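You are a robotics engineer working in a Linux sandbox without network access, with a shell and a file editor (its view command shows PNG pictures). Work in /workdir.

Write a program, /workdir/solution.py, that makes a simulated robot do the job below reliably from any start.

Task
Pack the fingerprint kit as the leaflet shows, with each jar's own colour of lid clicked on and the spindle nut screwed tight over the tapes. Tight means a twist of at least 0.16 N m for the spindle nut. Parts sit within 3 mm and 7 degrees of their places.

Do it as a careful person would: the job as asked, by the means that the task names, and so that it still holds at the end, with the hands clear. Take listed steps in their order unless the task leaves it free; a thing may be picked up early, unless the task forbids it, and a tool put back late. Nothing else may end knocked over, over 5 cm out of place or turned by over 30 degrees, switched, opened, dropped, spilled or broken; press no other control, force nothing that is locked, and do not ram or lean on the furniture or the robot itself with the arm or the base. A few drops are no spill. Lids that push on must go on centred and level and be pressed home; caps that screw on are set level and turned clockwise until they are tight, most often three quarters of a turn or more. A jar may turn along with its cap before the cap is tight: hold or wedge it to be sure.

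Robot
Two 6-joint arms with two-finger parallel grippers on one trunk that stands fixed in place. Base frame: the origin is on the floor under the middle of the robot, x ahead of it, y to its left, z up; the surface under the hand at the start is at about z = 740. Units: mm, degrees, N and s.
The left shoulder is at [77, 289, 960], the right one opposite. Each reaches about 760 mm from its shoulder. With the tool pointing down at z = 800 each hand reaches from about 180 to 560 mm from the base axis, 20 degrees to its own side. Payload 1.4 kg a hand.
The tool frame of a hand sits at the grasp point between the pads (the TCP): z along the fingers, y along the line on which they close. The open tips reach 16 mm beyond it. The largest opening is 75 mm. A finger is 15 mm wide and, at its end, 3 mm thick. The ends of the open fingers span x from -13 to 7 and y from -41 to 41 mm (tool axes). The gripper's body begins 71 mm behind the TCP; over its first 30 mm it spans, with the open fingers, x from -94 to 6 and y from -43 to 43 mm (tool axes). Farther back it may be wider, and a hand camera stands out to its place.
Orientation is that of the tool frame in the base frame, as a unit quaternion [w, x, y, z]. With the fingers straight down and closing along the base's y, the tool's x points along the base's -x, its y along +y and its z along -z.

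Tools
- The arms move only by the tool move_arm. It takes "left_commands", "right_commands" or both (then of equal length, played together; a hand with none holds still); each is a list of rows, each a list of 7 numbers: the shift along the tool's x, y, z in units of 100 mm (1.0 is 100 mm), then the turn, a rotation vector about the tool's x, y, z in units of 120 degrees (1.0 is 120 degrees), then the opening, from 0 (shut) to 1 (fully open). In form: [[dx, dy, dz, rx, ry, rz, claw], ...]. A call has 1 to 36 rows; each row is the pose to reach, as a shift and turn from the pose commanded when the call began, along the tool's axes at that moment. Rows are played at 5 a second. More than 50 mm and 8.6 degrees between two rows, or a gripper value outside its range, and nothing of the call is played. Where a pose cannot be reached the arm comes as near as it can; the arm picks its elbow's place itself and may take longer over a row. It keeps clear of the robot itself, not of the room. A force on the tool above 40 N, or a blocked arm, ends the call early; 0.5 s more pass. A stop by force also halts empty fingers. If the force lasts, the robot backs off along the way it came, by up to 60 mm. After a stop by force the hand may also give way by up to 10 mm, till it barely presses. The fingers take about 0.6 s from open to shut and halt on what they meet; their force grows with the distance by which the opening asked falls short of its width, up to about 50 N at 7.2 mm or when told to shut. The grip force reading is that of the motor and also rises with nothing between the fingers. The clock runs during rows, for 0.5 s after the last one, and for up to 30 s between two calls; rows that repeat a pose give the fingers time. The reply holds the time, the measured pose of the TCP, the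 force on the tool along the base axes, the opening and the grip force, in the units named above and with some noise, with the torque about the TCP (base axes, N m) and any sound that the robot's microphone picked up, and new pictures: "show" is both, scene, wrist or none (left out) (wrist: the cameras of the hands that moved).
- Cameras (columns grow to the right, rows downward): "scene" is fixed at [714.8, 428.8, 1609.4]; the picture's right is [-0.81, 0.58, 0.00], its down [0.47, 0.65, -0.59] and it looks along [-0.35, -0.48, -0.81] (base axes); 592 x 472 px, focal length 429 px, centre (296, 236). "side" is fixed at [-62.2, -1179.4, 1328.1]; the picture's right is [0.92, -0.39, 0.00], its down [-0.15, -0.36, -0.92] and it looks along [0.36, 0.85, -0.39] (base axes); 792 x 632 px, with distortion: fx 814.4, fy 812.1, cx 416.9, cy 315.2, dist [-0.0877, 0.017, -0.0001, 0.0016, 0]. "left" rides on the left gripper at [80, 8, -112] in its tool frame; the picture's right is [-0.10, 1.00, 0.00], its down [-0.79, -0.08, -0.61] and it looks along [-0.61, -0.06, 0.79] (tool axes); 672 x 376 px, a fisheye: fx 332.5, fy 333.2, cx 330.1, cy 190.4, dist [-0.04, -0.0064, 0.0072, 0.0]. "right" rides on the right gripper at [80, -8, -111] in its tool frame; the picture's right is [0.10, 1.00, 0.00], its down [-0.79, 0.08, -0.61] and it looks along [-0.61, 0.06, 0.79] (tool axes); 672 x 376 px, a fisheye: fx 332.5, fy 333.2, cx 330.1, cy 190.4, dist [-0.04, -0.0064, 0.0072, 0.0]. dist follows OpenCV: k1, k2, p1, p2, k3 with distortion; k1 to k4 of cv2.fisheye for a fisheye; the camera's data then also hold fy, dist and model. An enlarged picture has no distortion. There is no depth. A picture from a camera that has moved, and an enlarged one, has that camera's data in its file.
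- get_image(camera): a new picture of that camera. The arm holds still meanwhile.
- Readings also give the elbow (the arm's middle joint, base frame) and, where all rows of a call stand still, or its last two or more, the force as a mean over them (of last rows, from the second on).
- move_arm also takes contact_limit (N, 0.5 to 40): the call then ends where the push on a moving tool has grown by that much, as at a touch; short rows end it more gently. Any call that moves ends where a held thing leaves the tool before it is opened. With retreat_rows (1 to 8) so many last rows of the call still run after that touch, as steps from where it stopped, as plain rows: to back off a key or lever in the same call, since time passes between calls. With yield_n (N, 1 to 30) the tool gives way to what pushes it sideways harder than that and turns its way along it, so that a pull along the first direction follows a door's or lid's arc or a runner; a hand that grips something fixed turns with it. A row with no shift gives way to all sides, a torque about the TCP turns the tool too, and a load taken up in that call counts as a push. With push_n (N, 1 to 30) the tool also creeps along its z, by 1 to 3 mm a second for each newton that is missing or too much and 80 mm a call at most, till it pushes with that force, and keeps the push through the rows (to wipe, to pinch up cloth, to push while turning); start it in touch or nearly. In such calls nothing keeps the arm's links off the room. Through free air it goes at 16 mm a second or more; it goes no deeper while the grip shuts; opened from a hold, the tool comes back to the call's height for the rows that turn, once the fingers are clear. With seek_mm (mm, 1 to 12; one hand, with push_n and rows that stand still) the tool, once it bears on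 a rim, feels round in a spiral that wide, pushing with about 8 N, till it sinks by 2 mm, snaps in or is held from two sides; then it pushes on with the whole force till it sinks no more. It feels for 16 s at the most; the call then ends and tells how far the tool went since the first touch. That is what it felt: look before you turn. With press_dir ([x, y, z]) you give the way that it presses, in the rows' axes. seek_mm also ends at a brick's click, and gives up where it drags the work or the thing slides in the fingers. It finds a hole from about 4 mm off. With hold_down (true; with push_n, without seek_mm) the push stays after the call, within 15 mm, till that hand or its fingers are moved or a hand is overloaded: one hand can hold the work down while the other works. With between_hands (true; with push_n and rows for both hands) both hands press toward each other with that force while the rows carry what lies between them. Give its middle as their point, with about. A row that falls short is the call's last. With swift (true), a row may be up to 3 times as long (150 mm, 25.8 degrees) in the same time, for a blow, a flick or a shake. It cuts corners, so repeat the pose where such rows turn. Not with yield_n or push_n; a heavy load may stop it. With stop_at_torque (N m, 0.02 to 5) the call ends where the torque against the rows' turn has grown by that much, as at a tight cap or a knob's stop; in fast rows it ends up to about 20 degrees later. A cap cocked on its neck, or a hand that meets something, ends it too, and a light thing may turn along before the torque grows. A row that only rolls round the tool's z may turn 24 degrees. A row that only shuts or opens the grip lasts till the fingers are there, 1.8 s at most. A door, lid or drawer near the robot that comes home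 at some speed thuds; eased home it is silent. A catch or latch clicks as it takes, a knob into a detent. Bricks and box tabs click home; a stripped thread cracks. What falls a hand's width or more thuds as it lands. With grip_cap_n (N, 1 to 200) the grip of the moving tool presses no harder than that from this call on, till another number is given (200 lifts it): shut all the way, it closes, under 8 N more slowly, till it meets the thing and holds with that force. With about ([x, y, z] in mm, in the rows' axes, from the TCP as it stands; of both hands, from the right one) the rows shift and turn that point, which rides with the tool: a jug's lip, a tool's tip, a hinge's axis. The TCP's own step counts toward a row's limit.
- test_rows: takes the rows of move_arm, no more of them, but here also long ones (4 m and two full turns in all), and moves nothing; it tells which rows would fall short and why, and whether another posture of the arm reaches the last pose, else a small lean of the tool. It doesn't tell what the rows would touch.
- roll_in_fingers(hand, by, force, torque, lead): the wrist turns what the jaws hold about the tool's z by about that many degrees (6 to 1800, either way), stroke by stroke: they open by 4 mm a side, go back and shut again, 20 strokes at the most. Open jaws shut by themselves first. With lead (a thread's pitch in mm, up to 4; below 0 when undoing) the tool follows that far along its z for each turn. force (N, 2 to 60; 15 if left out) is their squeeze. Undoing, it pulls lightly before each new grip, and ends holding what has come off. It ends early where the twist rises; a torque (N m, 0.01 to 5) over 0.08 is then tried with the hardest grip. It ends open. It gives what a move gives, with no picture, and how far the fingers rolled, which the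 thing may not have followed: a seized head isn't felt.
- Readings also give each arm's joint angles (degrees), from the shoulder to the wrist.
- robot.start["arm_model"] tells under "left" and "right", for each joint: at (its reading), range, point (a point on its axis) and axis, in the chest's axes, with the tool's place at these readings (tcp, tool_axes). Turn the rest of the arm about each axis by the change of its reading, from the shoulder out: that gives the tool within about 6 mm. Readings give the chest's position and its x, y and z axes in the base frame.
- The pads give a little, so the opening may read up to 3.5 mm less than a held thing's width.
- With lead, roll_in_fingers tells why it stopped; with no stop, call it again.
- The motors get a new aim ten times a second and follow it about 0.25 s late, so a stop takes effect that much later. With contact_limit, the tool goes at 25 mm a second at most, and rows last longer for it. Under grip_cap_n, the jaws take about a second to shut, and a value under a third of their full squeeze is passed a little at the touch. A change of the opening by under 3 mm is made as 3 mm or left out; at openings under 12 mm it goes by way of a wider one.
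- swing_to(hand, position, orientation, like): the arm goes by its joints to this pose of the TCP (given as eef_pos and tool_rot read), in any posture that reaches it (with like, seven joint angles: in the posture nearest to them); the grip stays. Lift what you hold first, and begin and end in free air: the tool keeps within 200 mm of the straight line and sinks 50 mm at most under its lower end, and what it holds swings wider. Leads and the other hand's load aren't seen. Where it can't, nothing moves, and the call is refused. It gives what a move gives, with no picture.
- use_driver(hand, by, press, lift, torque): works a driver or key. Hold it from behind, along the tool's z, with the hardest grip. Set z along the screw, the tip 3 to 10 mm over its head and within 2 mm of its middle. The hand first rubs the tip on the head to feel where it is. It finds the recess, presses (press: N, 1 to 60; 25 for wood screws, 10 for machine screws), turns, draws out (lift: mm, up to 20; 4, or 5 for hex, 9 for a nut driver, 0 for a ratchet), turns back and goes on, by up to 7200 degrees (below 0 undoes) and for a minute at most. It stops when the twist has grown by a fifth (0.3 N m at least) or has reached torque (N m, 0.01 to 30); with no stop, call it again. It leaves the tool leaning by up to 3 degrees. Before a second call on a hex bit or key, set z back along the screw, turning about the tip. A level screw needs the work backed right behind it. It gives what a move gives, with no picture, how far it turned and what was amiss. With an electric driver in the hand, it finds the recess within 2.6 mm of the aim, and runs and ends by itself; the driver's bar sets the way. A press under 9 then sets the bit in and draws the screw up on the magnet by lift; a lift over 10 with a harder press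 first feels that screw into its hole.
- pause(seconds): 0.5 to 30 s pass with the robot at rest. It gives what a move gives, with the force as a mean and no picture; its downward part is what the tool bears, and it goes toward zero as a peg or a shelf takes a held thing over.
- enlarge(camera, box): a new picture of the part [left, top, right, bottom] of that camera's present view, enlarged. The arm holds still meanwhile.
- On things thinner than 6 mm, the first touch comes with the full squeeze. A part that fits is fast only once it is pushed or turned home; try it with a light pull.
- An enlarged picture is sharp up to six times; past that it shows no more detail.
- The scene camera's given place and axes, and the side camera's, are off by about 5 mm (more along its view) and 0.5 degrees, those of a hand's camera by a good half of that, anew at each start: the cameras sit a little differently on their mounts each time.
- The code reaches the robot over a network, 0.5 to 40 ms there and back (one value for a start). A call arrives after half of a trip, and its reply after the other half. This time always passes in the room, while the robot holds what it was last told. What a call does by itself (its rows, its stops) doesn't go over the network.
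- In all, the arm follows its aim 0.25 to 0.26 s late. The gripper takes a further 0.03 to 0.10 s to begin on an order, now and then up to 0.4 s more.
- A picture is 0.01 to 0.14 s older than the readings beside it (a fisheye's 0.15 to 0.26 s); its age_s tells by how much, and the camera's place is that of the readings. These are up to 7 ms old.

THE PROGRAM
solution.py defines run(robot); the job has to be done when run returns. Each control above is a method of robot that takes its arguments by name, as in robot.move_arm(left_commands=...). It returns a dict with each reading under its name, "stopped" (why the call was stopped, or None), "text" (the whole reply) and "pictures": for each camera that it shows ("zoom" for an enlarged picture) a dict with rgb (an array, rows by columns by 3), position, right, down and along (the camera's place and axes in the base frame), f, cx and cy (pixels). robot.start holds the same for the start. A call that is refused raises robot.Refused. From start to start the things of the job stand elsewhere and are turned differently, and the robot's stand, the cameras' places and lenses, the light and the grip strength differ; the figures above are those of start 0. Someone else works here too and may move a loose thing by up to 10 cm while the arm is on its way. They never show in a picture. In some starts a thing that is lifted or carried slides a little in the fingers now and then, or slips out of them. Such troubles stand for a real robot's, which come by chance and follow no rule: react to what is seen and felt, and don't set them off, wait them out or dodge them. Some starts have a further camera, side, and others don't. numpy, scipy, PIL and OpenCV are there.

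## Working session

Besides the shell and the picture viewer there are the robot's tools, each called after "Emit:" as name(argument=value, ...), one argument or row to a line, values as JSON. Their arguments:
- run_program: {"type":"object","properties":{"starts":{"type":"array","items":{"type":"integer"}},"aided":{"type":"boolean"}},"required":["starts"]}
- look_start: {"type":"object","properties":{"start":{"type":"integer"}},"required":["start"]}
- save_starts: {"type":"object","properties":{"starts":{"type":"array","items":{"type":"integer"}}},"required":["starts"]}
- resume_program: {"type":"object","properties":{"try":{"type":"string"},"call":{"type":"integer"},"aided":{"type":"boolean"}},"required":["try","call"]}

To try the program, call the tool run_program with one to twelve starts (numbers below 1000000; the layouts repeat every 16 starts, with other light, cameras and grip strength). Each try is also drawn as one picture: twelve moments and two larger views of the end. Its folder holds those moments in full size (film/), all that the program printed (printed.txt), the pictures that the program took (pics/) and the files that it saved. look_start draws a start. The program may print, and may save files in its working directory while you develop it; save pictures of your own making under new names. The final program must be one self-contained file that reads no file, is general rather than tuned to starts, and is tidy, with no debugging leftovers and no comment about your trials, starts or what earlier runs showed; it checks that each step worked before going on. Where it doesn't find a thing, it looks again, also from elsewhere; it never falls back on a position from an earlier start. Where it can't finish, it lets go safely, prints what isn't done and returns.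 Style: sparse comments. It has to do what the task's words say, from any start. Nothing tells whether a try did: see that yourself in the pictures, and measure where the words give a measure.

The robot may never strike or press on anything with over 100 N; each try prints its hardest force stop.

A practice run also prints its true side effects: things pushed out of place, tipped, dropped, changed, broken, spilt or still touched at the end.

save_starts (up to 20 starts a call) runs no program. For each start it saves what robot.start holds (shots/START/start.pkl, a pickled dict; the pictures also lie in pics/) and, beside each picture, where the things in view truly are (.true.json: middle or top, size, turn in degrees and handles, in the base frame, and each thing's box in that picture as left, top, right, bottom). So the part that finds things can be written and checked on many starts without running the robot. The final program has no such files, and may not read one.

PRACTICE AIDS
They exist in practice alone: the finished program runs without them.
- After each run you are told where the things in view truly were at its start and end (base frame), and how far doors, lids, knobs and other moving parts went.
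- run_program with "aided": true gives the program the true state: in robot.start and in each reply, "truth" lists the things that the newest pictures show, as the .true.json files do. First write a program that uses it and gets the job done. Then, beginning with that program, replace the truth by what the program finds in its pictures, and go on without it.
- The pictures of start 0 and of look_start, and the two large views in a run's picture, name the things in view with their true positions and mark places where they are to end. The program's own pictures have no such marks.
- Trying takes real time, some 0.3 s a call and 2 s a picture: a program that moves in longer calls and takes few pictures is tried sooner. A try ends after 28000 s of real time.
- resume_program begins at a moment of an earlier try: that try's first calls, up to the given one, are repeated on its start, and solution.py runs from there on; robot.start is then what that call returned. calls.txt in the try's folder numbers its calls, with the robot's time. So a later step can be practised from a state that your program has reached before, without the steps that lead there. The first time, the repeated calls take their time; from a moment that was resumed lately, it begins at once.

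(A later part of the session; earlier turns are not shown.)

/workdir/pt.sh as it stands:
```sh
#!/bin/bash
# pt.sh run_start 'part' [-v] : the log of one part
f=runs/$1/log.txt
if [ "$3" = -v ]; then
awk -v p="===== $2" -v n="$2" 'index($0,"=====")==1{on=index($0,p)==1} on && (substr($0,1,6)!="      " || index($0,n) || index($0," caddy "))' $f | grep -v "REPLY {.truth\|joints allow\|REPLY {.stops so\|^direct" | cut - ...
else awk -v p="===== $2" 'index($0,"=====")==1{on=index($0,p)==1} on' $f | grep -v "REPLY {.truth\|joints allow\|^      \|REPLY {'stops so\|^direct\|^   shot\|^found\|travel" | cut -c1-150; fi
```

```bash
cd /workdir && ls && wc -l src/*.py
```

```text
base.py
bench.py
cal1.pkl
cal2.py
cal3.py
calls.py
cam.py
det0.pkl
det8.pkl
drift.py
ed.py
ent.py
exp.py
exp_a.py
exp_cal.py
exp_fault.py
exp_nut.py
exp_nut2.py
exp_nut3.py
exp_nut4.py
exp_res.py
exp_servo.py
fingerG.npy
fitprof.py
inhand.py
ins.sh
lay.py
lg.sh
lint.py
log.txt
mk.sh
mm.py
mont.py
mz.py
off.py
offl.py
old
pics
pt.sh
rim.py
runs
sh.py
shots
slips.py
solution.py
src
st.py
start0
surv.py
t.py
t10.py
t11.py
t12.py
t13.py
t14.py
t15.py
t16.py
t17.py
t18.py
t19.py
t2.py
t20.py
t21.py
t22.py
t23.py
t24.py
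t25.py
t26.py
t27.py
t28.py
t29.py
t3.py
t30.py
t31.py
t32.py
t33.py
t34.py
t35.py
t36.py
t37.py
t38.py
t39.py
t4.py
t40.py
t41.py
t42.py
t43.py
t44.py
t45.py
t46.py
t47.py
t48.py
t49.py
t5.py
t50.py
t51.py
t52.py
t53.py
t54.py
t55.py
t56.py
t6.py
t7.py
t8.py
t9.py
v
  209 src/a_geom.py
  171 src/b_shapes.py
  175 src/c1_track.py
  101 src/c2_detect.py
  243 src/d_arm.py
  251 src/e_world.py
  160 src/f_survey.py
  173 src/g_plan.py
  375 src/h_job.py
 1858 total
```

```bash
cd /workdir && cat src/h_job.py
```

```text
from g_plan import *
#MAIN


# ---------------------------------------------------------------- the job

CREEP = np.array([0.18, 0.07, 0.18, 0.05, 0.3, 0.05])
SLIDES = [(4 + abs(way) / 8, np.r_[way * Z, 0, 0, 0], [0.6, 0.2, 1.5, 0.2, 1, 0.2]) for way in (0, -4, -8, -12, -16, -20, 4, 8, 12)]
SWIVELS = [(4 + abs(angle) / 8, np.r_[0, 0, 0, angle * Y], [1.2, 0.2, 1.2, 0.3, 2 + abs(angle) / 15, 0.3])
           for size in (4, 9, 15, 22, 30, 40) for angle in (size, -size)]
SLIPS = SLIDES[:6] + [(6, 0, 10 * CREEP)] + [(cost + 3, *doubt) for cost, *doubt in SWIVELS]
KNOCKS = [(cost - 2, *doubt) for cost, *doubt in SLIDES] + [(4, 0, 10 * CREEP)] + SWIVELS
GRIPPED = [1, 0.4, 0.7, 0.7, 0.7, 0.7]
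STUCK = [(7, np.r_[height * Z, 0, 0, 0], [1.2, 1.2, 2, 2.5, 2.5, 1.5]) for height in (6, 11, 16, 22)]
LEANS = [(4, np.r_[0, 0, 0, turn], [1, 1, 0.3, 2, 2, 0]) for turn in 6 * circle(6)]
PECKS = np.vstack([np.zeros((2, 3)), 1.6 * circle(5)])
TIGHT = 0.24


def centred(T, part):
    """A part's pose in the tool's frame, once the fingers have squared it up between them."""
    up = unit(T[:3, 2] * [1, 0, 1])
    side = unit(T[:3, 1] - up * (up @ T[:3, 1])) if part.is_round else max(Y, -Y, np.cross(up, Y), np.cross(Y, up), key=lambda v: v @ T[:3, 1])
    return pose(T[:3, 3] * [1, 0, 1], np.c_[np.cross(side, up), side, up])


class Packer(Planner):
    unsure = True  # whether the table has to be looked over before the next step
    way, setbacks = None, 0  # the plan for the part in hand, and how often it was tried

    def reach_for(self, part, plan):
        """Brings the open fingers around a part, looking twice on the way down."""
        arm = plan.arm
        target = lambda height: raised(part.pose @ plan.grasp, height)
        for other in self.arms:
            if other is not arm:
                self.park(other)
        lift = hover_height(part, plan.grip)
        self.travel(arm, target(lift), min(OPEN, plan.grip.width + SPARE))
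        turn, lean = 0 if part.is_round else 5, 1 if part.kind.foot else 0
        near = [(4, 0, [5, 5, 0, 0, 0, turn])] + LEANS * part.is_slim
        far = [] if part.done else [(6, 0, [10, 10, lean / 3, lean, lean, turn])]
        for height, tolerance, doubts in ((lift - 20, np.inf, near + far), (0, 1.5, near)):
            if not self.confirm(part, doubts, arm) and not part.done:
                part.deny('it is not where it was seen')
            arm.lower(target(height), PAD, tolerance)

    def grips(self, plan, force):
        plan.arm.squeeze(force)
        log('  gripped', plan.arm.width)  #DBG
        return -3.8 < plan.arm.width - plan.grip.width < 4

    def take(self, part, plan):
        arm, before = plan.arm, (self.belief.mean.copy(), self.belief.cov.copy())
        try:
            self.reach_for(part, plan)
            log('  off', to_twist(inverse(part.pose @ plan.grasp) @ arm.pose))  #DBG
            if not self.grips(plan, part.kind.squeeze):
                part.deny('the fingers did not close on it')
        except Failure:
            self.belief.mean, self.belief.cov = before  # the looks may have fitted the wrong edges
            raise
        part.origin = part.pose
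        part.put(arm.pose @ centred(inverse(arm.pose) @ part.pose, part), GRIPPED, arm)
        arm.load = part
        arm.rise(30)
        self.check_load(arm)
        log('  in hand', to_twist(plan.grasp @ part.local(self.belief.mean)), arm.width)  #DBG

    def check_load(self, arm, knocked=False):
        """Measures how the part sits in the fingers."""
        part = arm.load
        if arm.width < 6:
            raise Failure('it has slipped out of the fingers')
        self.belief.loosen(part.block, CREEP)
        doubts = [(2, -self.belief.mean[part.block], GRIPPED), *(KNOCKS if knocked else SLIPS)]
        return self.examine(part, doubts, arm, thorough=knocked)

    def holds_well(self, plan):
        part = plan.arm.load
        slid = -(plan.grasp @ part.local(self.belief.mean))[2, 3]
        return slid < 0.6 * (2 * part.middle[2] - plan.grip.tips)

    def holding(self, arm, T):
        """The tool pose that puts the held part at this pose."""
        return T @ inverse(arm.load.local(self.belief.mean))

    def foot(self, arm):
        return arm.load.local(self.belief.mean)[:3, 3]

    def offset(self, part):
        return (inverse(self.seat(part)) @ part.pose)[:3, 3]

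    def best_turn(self, arm, T, entry):
        """How the held part is best turned to go in at this pose; None if the hand can't take it there."""
        turns, obstacles = spin(Z, np.arange(0, 360, 6.0 if arm.load.is_round else 180)), self.obstacles(arm, arm.load)
        for spare in (1, 4, 8):
            costs = self.rate(arm, self.holding(arm, raised(T @ turns, spare)), arm.width + SPARE, entry + 25, obstacles)
            if np.isfinite(costs.min()):
                return turns[costs.argmin()]
        return None

    def bring(self, arm, seat, entry):
        """Carries the held part to over a seat; returns the tool's pose by the part's height over that seat."""
        turn = self.best_turn(arm, seat(), entry)
        if turn is None:
            raise Failure('its place is out of reach')
        target = lambda height: self.holding(arm, raised(seat() @ turn, height))
        log('  bring', heading_of(target(0)), arm.solve(target(0)))  #DBG
        self.travel(arm, target(entry + 26 + 12 * (arm.load.kind.shape is TAPE)))
        return target

    def release(self, plan, rest, parent=None):
        """Lets go of the held part where it comes to rest, turned as it is."""
        arm, part = plan.arm, plan.arm.load
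        rest = rest @ spin(Z, yaw_of(inverse(rest) @ part.pose))
        arm.open(arm.width + SPARE)
        arm.load = None
        part.put(rest, SEATED, parent)
        arm.rise(hover_height(part, plan.grip))

    def set_down(self, plan):
        arm, part = plan.arm, plan.arm.load
        entry = DEPTH if plan.site[2, 3] > TABLE + 3 else 0
        target = self.bring(arm, lambda: plan.site, entry)
        for height in (entry + 10, -1):
            self.check_load(arm)
            arm.slide(target(height), self.foot(arm), step=6)
        self.release(plan, pose([*part.pose[:2, 3], plan.site[2, 3]], plan.site[:3, :3]))
        part.stand(part.pose, 1.5)
        if not self.confirm(part, [(4, 0, [4, 4, 0, 0, 0, 0])], arm):
            part.deny('it did not stay where it was put')

    def check_decks(self, fits):
        if any(fit.amiss for fit in fits) and not any(fit.size >= 20 and fit.share > 0.58 for fit in fits):
            raise Failure('the caddy is not where it was seen')

    def align(self, arm, knocked):
        """Looks at the held part over the caddy, with the fixed cameras too where the hand's own leaves doubt."""
        part = arm.load
        fits, decks = self.check_load(arm, knocked)
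        if not fits[0].good: log('  NOT SEEN in hand')  #DBG
        spread = np.diag(self.belief.predict(lambda x: inverse(self.caddy.locate(x)) @ part.locate(x))[1])
        log('  align', self.offset(part), lean_of(part.pose), '+-', np.sqrt(spread), 'force', arm.force, 'cams', len(fits))  #DBG
        if len(self.truth): log('  truth', [(t['name'], t['centre'], t['tilt']) for t in self.truth if 'caddy' in t['name'] or norm(np.array(t['centre'])[:2] - part.pose[:2, 3]) < 15], 'believed', locus(part.pose, part.shape.spheres[:, 2].max() / 2 * Z), self.caddy.pose[:3, 3])  #DBG
        if len(fits) == 1 and (spread[:2].sum() > 0.25 or not decks[0].good):
            decks += self.examine(part, [])[1]
            log('  watched', self.offset(part), lean_of(part.pose))  #DBG
        self.check_decks(decks)

    def sinks(self, arm):
        """Lets the held part creep into its seat; returns whether it went in. A push on the bottom would swivel it in the fingers."""
        part, entry = arm.load, arm.load.kind.entry
        floor, rows = entry - 4 if part.kind in (LIDS, NUTS) else 4.5, 7
        for force, ceiling in ((4, entry - 2), (4, entry - 4), (4, entry - 4), (7, 10)):
            before = self.offset(part)[2]
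            arm.creep(rows, force)
            log('  crept', rows, before, self.offset(part), 'force', arm.force[2])  #DBG
            if part.kind is NUTS and self.offset(part)[2] > floor:
                arm.creep(4, 8, seek_mm=4)
                log('  sought', self.offset(part))  #DBG
            *aside, height = self.offset(part)
            if height > ceiling or norm(aside) > (4 if height > entry - 8 else 8) or arm.width < 6:
                return False
            if height < floor:
                break
            rows = int((height - floor + 1) / np.clip((before - height) / rows, 1.4, 3.2)) + 1
        return True

    def enter(self, arm, target):
        """Lowers the held part into its seat, trying all around where it lands on the rim."""
        entry = arm.load.kind.entry
        for peck, aside in enumerate(pose(self.setbacks * PECKS)):
            for height, tolerance, knocked in ((entry + 13, np.inf, peck > 0), (entry + 3, 1.2, False)):
                self.align(arm, knocked)
                arm.lower(aside @ target(height), self.foot(arm), tolerance)
            inside = self.sinks(arm)
            arm.sync()
            if inside or 'snap' in arm.heard:
                return
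            log('  RIM')  #DBG
            arm.slide(target(entry + 24))
        raise Failure('it does not go in')

    def press(self, arm):
        lid, rest = arm.load, arm.aim
        for force in (14, 22, 29, 35):
            if 'snap' not in arm.heard:
                arm.bear(-force * Z, point=self.foot(arm), rows=3, hold=2)
                log('  press', force, self.offset(lid), lean_of(lid.pose), arm.force, arm.torque)  #DBG
        arm.send(np.linspace(arm.aim, rest, 4)[1:], hold=2)
        if 'snap' not in arm.heard:
            self.check_load(arm, knocked=True)
            if self.offset(lid)[2] > 1.2:
                raise Failure('it did not click')

    def start_thread(self, arm, target):
        seat = self.seat(arm.load)
        poses = seat @ spin(-Z, np.arange(0, 91, 5.0)) @ inverse(seat) @ target(self.offset(arm.load)[2] - 1)
        usable = np.isfinite(self.rate(arm, poses, arm.width + SPARE, 30, self.obstacles(arm, arm.load))).cumprod().sum()
        log('  first stroke', 5 * usable - 5)  #DBG
        if usable > 1:
            arm.twist(poses[:usable], TIGHT)

    def insert(self, plan):
        arm, part = plan.arm, plan.arm.load
        target, arm.heard = self.bring(arm, lambda: self.seat(part), part.kind.entry), ''
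        try:
            self.enter(arm, target)
            if part.kind is LIDS:
                self.press(arm)
            elif part.kind is NUTS:
                self.start_thread(arm, target)
        except (Failure, self.robot.Refused):
            if not (part.kind is LIDS and 'snap' in arm.heard):
                raise
        self.release(plan, raised(self.seat(part), self.offset(part)[2] * (part.kind is NUTS)), self.caddy)
        part.done = True
        if part.kind is NUTS:
            self.belief.loosen(part.block, [0, 0, 1.5, 0, 0, 0])
        if part.kind is not LIDS:
            self.inspect(part, arm)

    def inspect(self, part, arm=None):
        """Makes sure that a packed part sits in its place."""
        part.done = False
        if not self.confirm(part, STUCK * bool(arm) + LEANS * part.is_slim, arm):
            part.deny('it did not stay in its place')
        T = inverse(self.seat(part)) @ part.pose
        *aside, height = locus(T, part.middle) - part.middle
        log('  seated', part.name, np.r_[aside, height], lean_of(T), 'caddy', self.caddy.pose[:3, 3])  #DBG
        if norm(aside) > 2.7 or height > (12 if part.kind is NUTS else 3.5) or lean_of(T) > 6:
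            raise Failure('it does not sit right')
        part.done = True

    def tighten(self, nut):
        """Turns the nut clockwise, stroke by stroke, till it is down and its torque stops the hand twice."""
        plan, sweep = self.plan_strokes(nut)
        arm, stops = plan.arm, 0
        self.reach_for(nut, plan)
        if norm(self.offset(nut)[:2]) > 4 or lean_of(nut.pose) > 8:
            nut.done = False
            raise Failure('it has come off its thread')
        grasp = spin(Z, yaw_of(inverse(self.seat(nut)) @ nut.pose)) @ plan.grasp
        tool = lambda angles: raised(self.seat(nut), self.offset(nut)[2] - 0.5) @ spin(-Z, angles) @ grasp
        for _ in range(int(3000 / sweep) + 4):
            low = self.offset(nut)[2] < 1
            if not self.grips(plan, 50 if low else 20):
                raise Failure('the fingers did not close on it')
            stopped = arm.twist(tool(np.linspace(0, sweep, int(sweep / (2.5 if low else 7)) + 2)[1:]), TIGHT)
            log('  stroke', self.offset(nut), 'head', heading_of(arm.pose), 'T', arm.torque, 'w', arm.width, arm.heard)  #DBG
            stops = stops + 1 if stopped else 0
            arm.open(plan.grip.width + SPARE)
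            if stops >= (2 if low else 4):
                break
            turned = sweep / 2 + wrap(heading_of(tool(sweep / 2)) - heading_of(arm.pose))
            arm.follow(arm.solve(tool(np.linspace(turned, 0, 12)[1:])), hold=1)
            self.belief.loosen(nut.block, [0, 0, 0.4, 0, 0, 0])
            self.check_decks(self.examine(nut, [(4, 0, [2, 2, 3, 3, 3, 0])], arm)[1])
        arm.rise(hover_height(nut, plan.grip))
        if not (low and stops >= 2):
            raise Failure('it does not screw down tight')
        return True

    @property
    def carrier(self):
        return next((arm for arm in self.arms if arm.load), None)

    def withdraw(self, arm):
        arm.sync()
        if arm.load:
            arm.squeeze(arm.load.kind.squeeze)
            if arm.width < 6:
                arm.load.lose()
                arm.load = None
        if arm.pose[2, 3] < 925:
            if not arm.load:
                arm.open(max(arm.opening, arm.width + SPARE))
            arm.rise(60)

    def take_stock(self):
        for arm in self.arms:
            self.withdraw(arm)
        if self.carrier:
            self.check_caddy(self.fixed_shots() + [(self.carrier, self.snap(self.carrier))])
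        else:
            self.survey()
        self.unsure = False

    def attempt(self, step, part, tries):
        """Repeats a step till it says that it is done, and takes stock after each failure."""
        for arm in self.arms:
            arm.snags.clear()
        for _ in range(tries):
            try:
                if self.unsure:
                    self.take_stock()
                self.venture = None
                if step(part):
                    return True
            except (Failure, ValueError, self.robot.Refused) as failure:
                log('FAILURE', part.name, failure, __import__('traceback').format_exc() if isinstance(failure, ValueError) else '')  #DBG
                self.dump()  #DBG
                print(f'{part.name}: {failure}')
                self.unsure = True
                if self.venture:
                    self.venture[0].snags.append(self.venture[1])
        return False

    def put_back(self, part):
        """Sets the held part down where it came from or elsewhere; at the last, without trusting what was seen of it in the hand."""
        arm = self.carrier
        if arm:
            self.setbacks += 1
            if self.setbacks > 5:
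                part.put(arm.pose @ inverse(self.way.grasp), CREEP, arm)
            sites = [T for T in (part.origin, *self.free_sites(part)) if self.best_turn(arm, T, DEPTH) is not None] or [part.origin]
            self.set_down(self.way._replace(site=sites[max(self.setbacks - 3, 0) % len(sites)]))
        return True

    def let_go(self, part):
        """Lowers the held part gently onto whatever is below it."""
        arm, self.unsure = self.carrier, True
        if arm:
            for _ in range(4):
                arm.creep(30, 3)
            arm.open(arm.width + SPARE)
            part.lose()
            arm.load = None
        return True

    def pack(self, part):
        """Moves a part to its seat or to a site on the way; after two failures, or if it hangs by its edge, it is put back."""
        if not part.known:
            raise Failure('it is not to be seen')
        if not (part.done or self.carrier):
            self.way, self.setbacks = self.plan(part), 0
            self.take(part, self.way)
        if self.carrier and self.setbacks < 2 and self.holds_well(self.way):
            self.setbacks += 1
            (self.insert if self.way.site is None else self.set_down)(self.way)
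        self.put_back(part)
        return part.done and (part.kind is not NUTS or self.tighten(part))

    def recheck(self, part):
        for arm in self.arms:
            self.park(arm)
        self.inspect(part)
        return True

    def work(self):
        """Packs all parts in order, then checks those that stand loose once more; returns what is left undone."""
        undone, parts = [], list(self.parts.values())
        for part in parts + [part for part in parts if part.shape not in (JAR, LID, TAPE, NUT)]:
            log('=====', part.name, time.process_time()); self.dump() if self.caddy.known else 0  #DBG
            if part.name in undone or part.done and self.attempt(self.recheck, part, 1):
                continue
            if part.support in undone or not self.attempt(self.pack, part, 12):
                undone.append(part.name)
                if self.carrier and not self.attempt(self.put_back, part, 4) and not self.attempt(self.let_go, part, 3):
                    break
        return [part.name for part in parts if part.name in undone or not part.done]


def run(robot):
    packer = Packer(robot)
    undone = packer.work()
    for arm in packer.arms:
        try:
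            packer.withdraw(arm)
            if not arm.load:
                packer.park(arm)
        except (Failure, ValueError, robot.Refused) as failure:
            print(f'{arm.name} hand: {failure}')
    print('Not done: ' + ', '.join(undone) if undone else 'The kit is packed.')
```

```bash
cd /workdir && cat src/d_arm.py
```

```text
from c2_detect import *
#MAIN


# ---------------------------------------------------------------- the arms

FRICTION = np.array([0.04, 0.3, 0.15, 0.55, 0.4, 0.45])
STIFFNESS = np.array([5.2, 6.1, 4.5, 0.38, 0.18, 0.16])
BACKLASH = np.array([0.137, 0.055, 0.015, 0.08, 0.04, 0.04])
SAG = np.array([0, 0.035, 0.045, 0.3, 0.6, 0])
WANDER = np.array([0.05, 0.06, 0.06, 0.09, 0.09, 0.09])
FOOTING = np.array([0, 0, -3, 0, -1.0, 0])
PARKED = np.array([-35, -35, 115, 70, 90, 0], float)
OPEN = 75.0
PAD = np.array([-0.5, 0, 11])
BODY = Solids([(pose(), FURNITURE.solids[1:])])
FINGER = np.array([  # spheres: x, z, radius
    (5, 14.5, 1.5), (-0.5, 14.5, 1.5), (-6, 10, 2), (5, 8, 2), (-12, 4, 2.3), (4.5, 1, 2.5), (-4, 2, 2.5), (-19, -3, 2.8),
    (4, -7, 3.2), (-8, -8, 3), (-25, -11, 3.5), (3.5, -15, 4), (-10, -17, 4), (-33, -21, 5), (2, -24, 5.5), (-15, -27, 6),
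    (-42, -31, 7), (0, -35, 8), (-20, -38, 8.5), (-55, -42, 8), (-3, -48, 11), (-25, -52, 11), (-48, -52, 10), (-68, -49, 9),
    (-86, -51, 9)])
HAND = np.vstack([grid(range(-84, 0, 20), (-33, -11, 11, 33), [-70], [11]), grid([-44], [0], (-100, -130, -160), [30]),
                  (-85, 0, -95, 18), grid(range(0, 70, 15), [0], [-120], [9]),
                  moved(pose((85, 0, -115)) @ spin(Y, -37), grid(*[(-5.5, 5.5)] * 3, [9]))])
LIMBS = {1: grid([0], [0], range(135, 270, 65), [42]), 2: np.c_[between((0, 0, 30), (245, 0, 60), 5), np.full(5, 36)],
         3: np.array([(0, 0, 0, 38), (50, 0, -74, 38), (78, 0, -74, 34)])}


def reachable(q):
    if not np.isfinite(q).all():
        raise Failure('a pose is out of reach')
    return q


def strides(side, path):
    """How many rows each step of a path takes at full pace."""
    poses = forward(side, path)
    steps = to_twist(inverse(poses[:-1]) @ poses[1:])
    return np.maximum(norm(steps[:, :3], axis=1) / 44, norm(steps[:, 3:], axis=1) / 7.2)


def limb_spheres(side, q):
    frames = links(side, q)
    return np.concatenate([moved(frames[i], spheres) for i, spheres in LIMBS.items()], -2)


def hand_spheres(side, opening):
    x, z, radius = FINGER.T
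    hand = HAND + np.outer(HAND[:, 0] >= 0, [0, 8 * side, 0, 0])
    return np.vstack([np.c_[x, sign * (opening / 2 + radius), z, radius] for sign in (1, -1)] + [hand])


class Arm:
    """Moves one arm, and learns how its true pose differs from what its motors read."""

    def __init__(self, robot, belief, name):
        self.robot, self.belief, self.name, self.side = robot, belief, name, SIDES[name]
        self.errors = belief.add(np.r_[0.8, 0.7, 0.7, 3.5, 3, 3, 0.02 + BACKLASH / 4, 0.03 + SAG / 4])
        self.wander = belief.add(WANDER)
        self.base = belief.add([13, 7, 4, 0.3, 0.5, 0.5])
        self.mount = belief.add([3, 3, 3, 0.3, 0.3, 0.3])
        self.leads = np.array([-FRICTION, FRICTION])
        self.play, self.q, self.opening, self.load, self.heard = np.zeros(6), None, OPEN, None, ''
        self.snags = []  # tool poses near which something went wrong
        self.read(robot.start)
        self.command = forward(self.side, self.q)
        self.picture = Picture(robot.start['pictures'][name])
        self.eye = inverse(self.command) @ self.picture.nominal

    def read(self, reply, path=()):
        get = lambda key: np.array(reply[f'{self.name}_{key}'])
        q = get('joint angles')[[0, 1, 3, 4, 5, 6]]
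        T, turn = forward(self.side, q), Rotation.from_quat(np.roll(get('tool_rot'), -1))
        miss = np.r_[get('eef_pos') - T[:3, 3], (turn * Rotation.from_matrix(T[:3, :3].T)).as_rotvec(degrees=True)]
        rates = jacobian(self.side, q) * np.repeat([np.pi / 180, 1], 3)[:, None]
        q = q + np.linalg.solve(rates.T @ rates + np.eye(6), rates.T @ miss)
        if self.q is not None:
            steps = np.diff(np.vstack([self.q, *path, q]), axis=0)
            for step in steps:
                self.play = self.play_after(step)
            self.belief.fade(self.wander, np.exp(-abs(steps).sum(0) / 10 - abs(steps).sum() / 100), WANDER)
        self.q, self.width = q, float(get('gripper_width'))
        self.force, self.torque = get('force'), get('ft_torque')
        self.heard += str(reply.get('heard') or '')
        self.clock = reply['clock']  #DBG

    def play_after(self, step):
        return np.clip(self.play + step / 0.15, -1, 1)

    def offsets(self, x, q):
        """True joint angles less their readings: zero errors, play, sag, and a shift of the arm's foot that fades at full stretch."""
        *frames, tool = links(self.side, q)
        reach = np.hypot(*np.moveaxis(np.array(frames + [tool])[..., :2, 3] - shoulder(self.side)[:2], -1, 0))
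        hand = (reach[4] + reach[6]) / 2
        weight = np.stack([0 * hand, 11 * reach[2] + 9 * reach[3] + 13 * hand - 33 * reach[1],
                           9 * (reach[3] - reach[2]) + 13 * (hand - reach[2]), 12 * (hand - reach[3]),
                           700 * np.cos(np.radians(q[..., 4])), 0 * hand], -1) / 1000
        zero, play, sag = np.split(x[..., self.errors], 3, -1)
        nudge = pose(shoulder(self.side)) @ from_twist(0.01 * (FOOTING + x[..., self.base])) @ pose(-shoulder(self.side))
        shift = 100 * (backward(self.side, nudge @ tool) - q)
        shift *= 8.6 / np.maximum(abs(shift).max(-1, keepdims=True), 8.6)
        return zero + (play - BACKLASH) * self.play_after(q - self.q) + (sag + SAG) * weight + shift + x[..., self.wander]

    def locate(self, x, q=None):
        q = self.q if q is None else q
        return forward(self.side, q + self.offsets(x, q))

    def camera(self, x, picture):
        return self.locate(x) @ self.eye @ from_twist(x[..., self.mount])

    @property
    def pose(self):
        return self.locate(self.belief.mean)

    def solids(self, whole=True):
        """What hides things from a camera; the hand's own sees only the fingers."""
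        groups = [(self.pose, finger_shape(self.width).solids)]
        if whole:
            limbs = limb_spheres(self.side, backward(self.side, self.pose))
            spheres = np.vstack([limbs, moved(self.pose, hand_spheres(self.side, 0)[-17:])])
            groups.append((pose(), np.c_[spheres[:, [0, 1, 2, 3, 3, 3]], np.ones(len(spheres))]))
        return groups

    def solve(self, T):
        """The readings at which the tool truly has these poses."""
        q = true = backward(self.side, T)
        for _ in range(7):
            q = true - self.offsets(self.belief.mean, q)
        return q

    def leeway(self, q):
        """Room to the joint limits and to the robot's body; the robot enforces both on its readings."""
        spheres = moved(forward(self.side, q), hand_spheres(self.side, 90))
        spheres[..., -8:, 3] += 13  # the camera
        return np.minimum(slack(q), (BODY.distance(spheres[..., :3], 60) - spheres[..., 3]).min(-1) - 4)

    def send(self, path, opening=None, hold=0, **options):
        """Plays one row for each set of joint angles; returns why the arm stopped short, if it did."""
        self.opening = self.opening if opening is None else float(np.clip(opening, 0, OPEN))
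        path = reachable(np.vstack([self.aim, path] + [path[-1]] * hold))
        path = np.vstack([np.linspace(a, b, int(rows / 1.11) + 2)[1:] for a, b, rows in zip(path, path[1:], strides(self.side, path))])
        for part in np.array_split(path, (len(path) + 35) // 36):
            poses = forward(self.side, part)
            rows = np.c_[to_twist(inverse(self.command) @ poses) / np.repeat([100, 120], 3), np.full(len(part), self.opening / OPEN)]
            reply = self.robot.move_arm(**{f'{self.name}_commands': rows.tolist()}, **options)
            extra = {k: v for k, v in reply.items() if v and not k.startswith(('left', 'right', 'chest', 'clock', 'pictures', 'text', 'truth'))}; lines = [l for l in reply['text'].split('\n') if not l.startswith(('left_', 'right_', 'chest', 'clock')) and 'joints allow' not in l]  #DBG
            if extra or lines: log('    REPLY', extra, lines)  #DBG
            if reply['stopped'] or 'out of reach' in reply['text']:
                self.read(reply)
                self.command = forward(self.side, self.q)
                return reply['stopped'] or 'out of reach'
            self.read(reply, part[:-hold - 3])
            self.command = poses[-1]
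        return ''

    @property
    def aim(self):
        return backward(self.side, self.command)

    def sync(self):
        """Gives the last command anew, since a stop of either arm shifts the commands of both."""
        position, turn = self.command[:3, 3], np.roll(Rotation.from_matrix(self.command[:3, :3]).as_quat(), 1)
        with suppress(self.robot.Refused):
            self.read(self.robot.swing_to(hand=self.name, position=position.tolist(), orientation=turn.tolist(),
                                          like=np.insert(self.aim, 2, 0).tolist()))
            return  #DBG
        log('    SYNC REFUSED')  #DBG

    def follow(self, *legs, speeds=(1.0,), **options):
        """Runs through legs of joint angles, easing in and out, and leading each joint by its friction at the end."""
        rows = self.aim[None]
        for leg, speed in zip(legs, speeds):
            path = reachable(np.vstack([rows[-1], leg]))
            path = np.vstack([np.linspace(a, b, 8, endpoint=False) for a, b in zip(path, path[1:])] + [path[-1]])
            clock = np.r_[0, np.cumsum(strides(self.side, path) / speed + 1e-6)]
            moments = easing(int(clock[-1]) + 3) * clock[-1]
            rows = np.vstack([rows, np.array([np.interp(moments, clock, joint) for joint in path.T]).T])
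        rows[-1] += self.lead(rows[-1] - rows[-3])
        return self.send(rows[1:], **options)

    def slide(self, T, point=np.zeros(3), step=12, hold=2, **options):
        """A straight move that brings a point of the tool to its place; wrist joints that are nearly right stay put."""
        start, goal = self.pose, reachable(self.solve(T))
        still = abs(goal - self.q) < [0, 0, 0, 0, 0.6, 0.6]
        near = self.locate(self.belief.mean, np.where(still, self.q, goal))
        way = to_twist(inverse(start) @ pose(locus(T, point) - locus(near, point)) @ near)
        count = int(max(norm(way[:3]), 5 * norm(way[3:])) / step) + 3
        path = self.solve(start @ from_twist(np.outer(easing(count), way)))
        self.goal = np.where(still, self.q, path[-1])
        return self.send(path + np.where(still, self.aim - path[-1], self.lead(path[-1] - self.q)), hold=hold, **options)

    def lead(self, change):
        share = np.clip(change / 0.06, -1, 1)
        return self.leads.mean(0) + share * (self.leads[1] - self.leads[0]) / 2

    def lower(self, T, point=np.zeros(3), tolerance=np.inf):
        """Comes down to a pose in free air, anew if it lands too far aside, and learns how far the joints trail."""
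        for attempt in range(5):
            if attempt:
                self.slide(raised(T, 8), point, hold=0)
                self.sync()
            start = self.q
            stopped = self.slide(T, point)
            miss = locus(self.pose, point) - locus(T, point)
            if stopped or miss[2] > 8:
                log('    BLOCKED', miss)  #DBG
                raise Failure('the arm was stopped on its way down')
            for j in np.flatnonzero((abs(self.goal - start) > 0.4) & (miss[2] < 1.8)):
                self.leads[int(self.goal[j] > start[j]), j] += 0.25 * np.clip(self.goal[j] - self.q[j], -0.6, 0.6)
            log('    lower', miss, 'dq', self.goal - start, 'err', self.goal - self.q)  #DBG
            if norm(miss * [1, 1, 0.4]) < tolerance + 0.2 * attempt:
                return
        if norm(miss) > 4:
            raise Failure('the hand does not get to its place')

    def bear(self, force=np.zeros(3), torque=np.zeros(3), point=np.zeros(3), rows=1, **options):
        """Aims each joint beyond its reading by as much as gives this force and torque at a point of the tool."""
        rates = jacobian(self.side, backward(self.side, self.pose))
        effort = rates.T @ np.r_[force / 1000, torque + np.cross(self.pose[:3, :3] @ point, force) / 1000]
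        return self.send(np.linspace(self.aim, self.q + effort / STIFFNESS, rows + 1)[1:], **options)

    def rise(self, height):
        """Goes straight up, as far as the arm reaches."""
        poses = raised(self.pose, np.arange(height, 0, -5))
        usable = self.leeway(self.solve(poses)) > min(0, self.leeway(self.q)) - 1
        if usable.any():
            self.slide(poses[usable.argmax()])

    def creep(self, rows, force, **options):
        """Goes down by up to 3 mm a row, or till it bears on something. Rows that stand still don't scatter the aim."""
        self.send(self.aim[None], hold=rows - 1, push_n=force, press_dir=(-self.command[2, :3]).tolist(), **options)
        self.command = forward(self.side, self.q)

    def twist(self, poses, torque):
        """Turns through the poses; returns whether the torque ended that early."""
        path = self.solve(poses)
        return 'torque' in self.send(path + self.lead(path[-1] - path[-2]), hold=1, stop_at_torque=torque)

    def squeeze(self, force):
        self.send(self.aim[None], 0, hold=2, grip_cap_n=force)

    def open(self, opening):
        self.send(self.aim[None], opening, hold=2)
```

```bash
cd /workdir && ./pt.sh 055_start189 'black lid' | cut -c1-260; echo; ./pt.sh 055_start189 'nut' | cut -c1-220
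```

```text
===== black lid 56.16
plan black lid 25.04 left Grip(width=44.8, tips=2.5, heading=None) pitch 51.25 heading 12.00 site None q [-15.48  83.73  30.86  14.95  87.62  -2.84]
    lower [ 0.6  -1.39  0.97] dq [ 0.44  2.52 -0.57 -1.49  0.    0.  ] err [-0.13 -0.11  0.48 -0.38 -0.05 -0.02]
    lower [-1.09 -0.14 -0.49] dq [-0.53  2.7  -0.02 -2.6   0.    0.  ] err [ 0.03  0.09 -0.06 -0.33  0.09  0.02]
  off [ 1.01  0.09 -0.55 -0.01  0.32  0.19]
  gripped 42.80
  in hand [ 0.64  0.17  0.85 -0.25 -0.07  0.09] 42.80
  bring -13.59 [ 14.09  28.61 128.86 -27.65  90.5   -0.57]
  align [ 1.27 -2.09 38.34] 0.24 +- [0.61 0.18 0.1  0.13 0.13 0.71] force [0.1 0.3 3.5] cams 1
  watched [ 1.53 -1.67 38.2 ] 0.21
    lower [-1.27 -0.12 -1.37] dq [-0.62  2.88  0.56 -3.52  0.    0.  ] err [-0.07 -0.04 -0.09 -0.12 -0.01 -0.04]
    DOUBT caddy left share [0.92] [0.92] merit 19.08 22.06 [ 1.37 -0.39 -0.28 -0.07 -0.04 -0.18]
  align [-0.96 -1.06 21.83] 0.17 +- [0.21 0.12 0.06 0.11 0.12 0.71] force [-2.1 -0.4  2.8] cams 1
    lower [-0.99 -0.73 -0.59] dq [ 0.51  1.79  0.18 -2.06  0.    0.  ] err [-0.1   0.03 -0.14  0.05  0.02 -0.11]
    lower [-1.2  -0.02 -1.23] dq [ 0.46  1.82  0.08 -1.85  0.    0.  ] err [-0.07 -0.04  0.08 -0.42 -0.1  -0.06]
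  crept 7 11.77 [0.05 2.84 6.5 ] force 5.60
  crept 2 6.50 [-0.12  2.92  6.  ] force 9.20
  RIM
    DOUBT black lid left+scene+side share [0.5  0.48 0.28] [0.97 0.96 0.73] merit -45.70 45.95 [-1.88 -0.52  0.55 -1.66  7.61  0.03]
  align [-1.15 -1.2  33.87] 8.41 +- [0.06 0.08 0.06 0.12 0.18 0.76] force [-0.7 -0.2 -3.8] cams 3
    lower [-0.53 -1.17  0.04] dq [  0.23   3.57   8.36 -20.27   0.     0.  ] err [-0.15  0.15  0.12 -0.46 -0.14 -0.03]
  align [ 1.62 -0.38 22.85] 0.21 +- [0.2  0.11 0.05 0.09 0.11 0.76] force [1.3 1.  3. ] cams 1
    lower [ 0.27  0.44 -0.44] dq [-0.58  2.23  0.26 -2.6   0.    0.  ] err [ 0.11 -0.06  0.16 -0.25  0.07  0.  ]
  crept 7 12.56 [0.75 3.31 7.66] force 4.20
  crept 2 7.66 [1.09 4.01 5.75] force 11.60
  RIM
    DOUBT black lid left+scene+side share [0.07 0.36 0.5 ] [0.71 0.92 0.68] merit -25.14 41.11 [-2.03 -0.41  0.45 -3.   11.94  0.48]
  align [-1.18 -2.44 34.51] 12.19 +- [0.07 0.06 0.05 0.13 0.17 0.79] force [-0.6  0.3 -4.9] cams 3
    lower [-0.08 -0.68 -0.47] dq [  0.47  10.42   7.62 -30.13   0.    -0.97] err [ 0.24  0.06  0.1  -0.3   0.04  0.19]
  align [-1.76  1.31 22.33] 0.37 +- [0.2  0.09 0.07 0.11 0.17 0.79] force [0.2 0.7 3.9] cams 1
  watched [-1.67  0.99 22.23] 0.37
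    lower [-0.74  0.25  0.01] dq [ 0.38  2.58 -0.34 -2.4   0.    0.  ] err [ 0.03  0.26 -0.12 -0.38 -0.07  0.03]
    REPLY {'stopped': 'stopped in row 7 (left hand): the force on the tool passed its limit at 41 N (the readings are from after the stop); the comman
  crept 7 13.01 [-1.75  1.91  0.61] force 4.20
  press 14 [-1.53 -2.44 -2.86] 0.50 [ 4.8 -1.5  9.3] [0.25 0.9  0.03]
  press 22 [-1.63 -5.41 -6.05] 0.70 [10.2 -3.6 20.9] [0.67 2.66 0.08]
  press 29 [ -1.87  -9.27 -11.41] 1.35 [14.9 -6.  21.8] [0.72 2.65 0.15]
    REPLY {'stopped': 'stopped in row 5 (left hand): the force on the tool passed its limit at 44 N (the readings are from after the stop); the comman
  press 35 [-0.74 -4.17  0.52] 1.54 [-2.7 -0.1 19.9] [0.73 2.83 0.06]
    DOUBT black lid left+scene+side share [0.47 0.81 0.75] [0.82 0.81 0.78] merit 36.66 53.92 [-0.09 -0.05 -0.02 -0.25  0.69  0.01]
```

```bash
cd /workdir && cat pt.sh; ls runs | tail -5; ls runs/055_start189 2>/dev/null | head -30; grep -n "REPLY" runs/055_start189/printed.txt | cut -c1-700 | head -40
```

```text
#!/bin/bash
# pt.sh run_start 'part' [-v] : the log of one part
f=runs/$1/log.txt
if [ "$3" = -v ]; then
awk -v p="===== $2" -v n="$2" 'index($0,"=====")==1{on=index($0,p)==1} on && (substr($0,1,6)!="      " || index($0,n) || index($0," caddy "))' $f | grep -v "REPLY {.truth\|joints allow\|REPLY {.stops so\|^direct" | cut -c1-140
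else awk -v p="===== $2" 'index($0,"=====")==1{on=index($0,p)==1} on' $f | grep -v "REPLY {.truth\|joints allow\|^      \|REPLY {'stops so\|^direct\|^   shot\|^found\|travel" | cut -c1-150; fi
055_start184
055_start185
055_start186
055_start187
055_start189
calls.txt
d040.pkl
d048.pkl
d056.pkl
d076.pkl
d085.pkl
d094.pkl
d102.pkl
d110.pkl
d128.pkl
d168.pkl
d176.pkl
d182.pkl
d223.pkl
d264.pkl
d301.pkl
d309.pkl
d317.pkl
d325.pkl
d328.pkl
d341.pkl
d349.pkl
d351.pkl
d353.pkl
d355.pkl
d357.pkl
d359.pkl
d361.pkl
d363.pkl
film
```

```bash
cd /workdir && grep -n "REPLY" runs/055_start189/log.txt | grep -v "stops so" | cut -c1-900 | head -30
```

```text
(no output)
```

```bash
cd /workdir && grep -n "REPLY" runs/055_start189/log.txt | cut -c1-1100 | head -30
```

```text
515:    REPLY {'stopped': 'stopped in row 7 (left hand): the force on the tool passed its limit at 41 N (the readings are from after the stop); the commanded pose is now the measured one', 'stops so far': '1, the hardest at 41 N', 'stopped in row 7 (left hand)': 'the force on the tool passed its limit at 41 N (the readings are from after the stop); the commanded pose is now the measured one'} ['stops so far: 1, the hardest at 41 N', 'stopped in row 7 (left hand): the force on the tool passed its limit at 41 N (the readings are from after the stop); the commanded pose is now the measured one']
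517:    REPLY {'stops so far': '1, the hardest at 41 N'} ['stops so far: 1, the hardest at 41 N']
519:    REPLY {'stops so far': '1, the hardest at 41 N'} ['stops so far: 1, the hardest at 41 N']
521:    REPLY {'stops so far': '1, the hardest at 41 N'} ['stops so far: 1, the hardest at 41 N']
523:    REPLY {'stopped': 'stopped in row 5 (left hand): the force on the tool passed its limit at 44 N (the readings are from after the stop); the commanded pose is now the measured one', 'stops so far': '2, the hardest at 44 N', 'stopped in row 5 (left hand)': 'the force on the tool passed its limit at 44 N (the readings are from after the stop); the commanded pose is now the measured one'} ['stops so far: 2, the hardest at 44 N', 'stopped in row 5 (left hand): the force on the tool passed its limit at 44 N (the readings are from after the stop); the commanded pose is now the measured one']
525:    REPLY {'stops so far': '2, the hardest at 44 N'} ['stops so far: 2, the hardest at 44 N']
542:    REPLY {'stops so far': '2, the hardest at 44 N'} ['stops so far: 2, the hardest at 44 N']
543:    REPLY {'stops so far': '2, the hardest at 44 N'} ['stops so far: 2, the hardest at 44 N']
548:    REPLY {'stops so far': '2, the hardest at 44 N'} ['stops so far: 2, the hardest at 44 N']
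554:    REPLY {'stops so far': '2, the hardest at 44 N'} ['stops so far: 2, the hardest at 44 N']
561:    REPLY {'stops so far': '2, the hardest at 44 N'} ['stops so far: 2, the hardest at 44 N']
563:    REPLY {'stops so far': '2, the hardest at 44 N'} ['stops so far: 2, the hardest at 44 N']
564:    REPLY {'stops so far': '2, the hardest at 44 N'} ['stops so far: 2, the hardest at 44 N']
567:    REPLY {'stops so far': '2, the hardest at 44 N'} ['stops so far: 2, the hardest at 44 N']
569:    REPLY {'stops so far': '2, the hardest at 44 N'} ['stops so far: 2, the hardest at 44 N']
578:    REPLY {'stops so far': '2, the hardest at 44 N'} ['stops so far: 2, the hardest at 44 N']
586:    REPLY {'stops so far': '2, the hardest at 44 N'} ['stops so far: 2, the hardest at 44 N']
596:    REPLY {'stops so far': '2, the hardest at 44 N'} ['stops so far: 2, the hardest at 44 N']
598:    REPLY {'stops so far': '2, the hardest at 44 N'} ['stops so far: 2, the hardest at 44 N']
601:    REPLY {'stops so far': '2, the hardest at 44 N'} ['stops so far: 2, the hardest at 44 N']
619:    REPLY {'stops so far': '2, the hardest at 44 N'} ['stops so far: 2, the hardest at 44 N']
628:    REPLY {'stops so far': '2, the hardest at 44 N'} ['stops so far: 2, the hardest at 44 N']
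630:    REPLY {'stops so far': '2, the hardest at 44 N'} ['stops so far: 2, the hardest at 44 N']
631:    REPLY {'stops so far': '2, the hardest at 44 N'} ['stops so far: 2, the hardest at 44 N']
633:    REPLY {'stops so far': '2, the hardest at 44 N'} ['stops so far: 2, the hardest at 44 N']
635:    REPLY {'stops so far': '2, the hardest at 44 N'} ['stops so far: 2, the hardest at 44 N']
637:    REPLY {'heard': 'snap', 'stops so far': '2, the hardest at 44 N'} ['heard: snap', 'stops so far: 2, the hardest at 44 N']
639:    REPLY {'stops so far': '2, the hardest at 44 N'} ['stops so far: 2, the hardest at 44 N']
640:    REPLY {'stops so far': '2, the hardest at 44 N'} ['stops so far: 2, the hardest at 44 N']
641:    REPLY {'stops so far': '2, the hardest at 44 N'} ['stops so far: 2, the hardest at 44 N']
```

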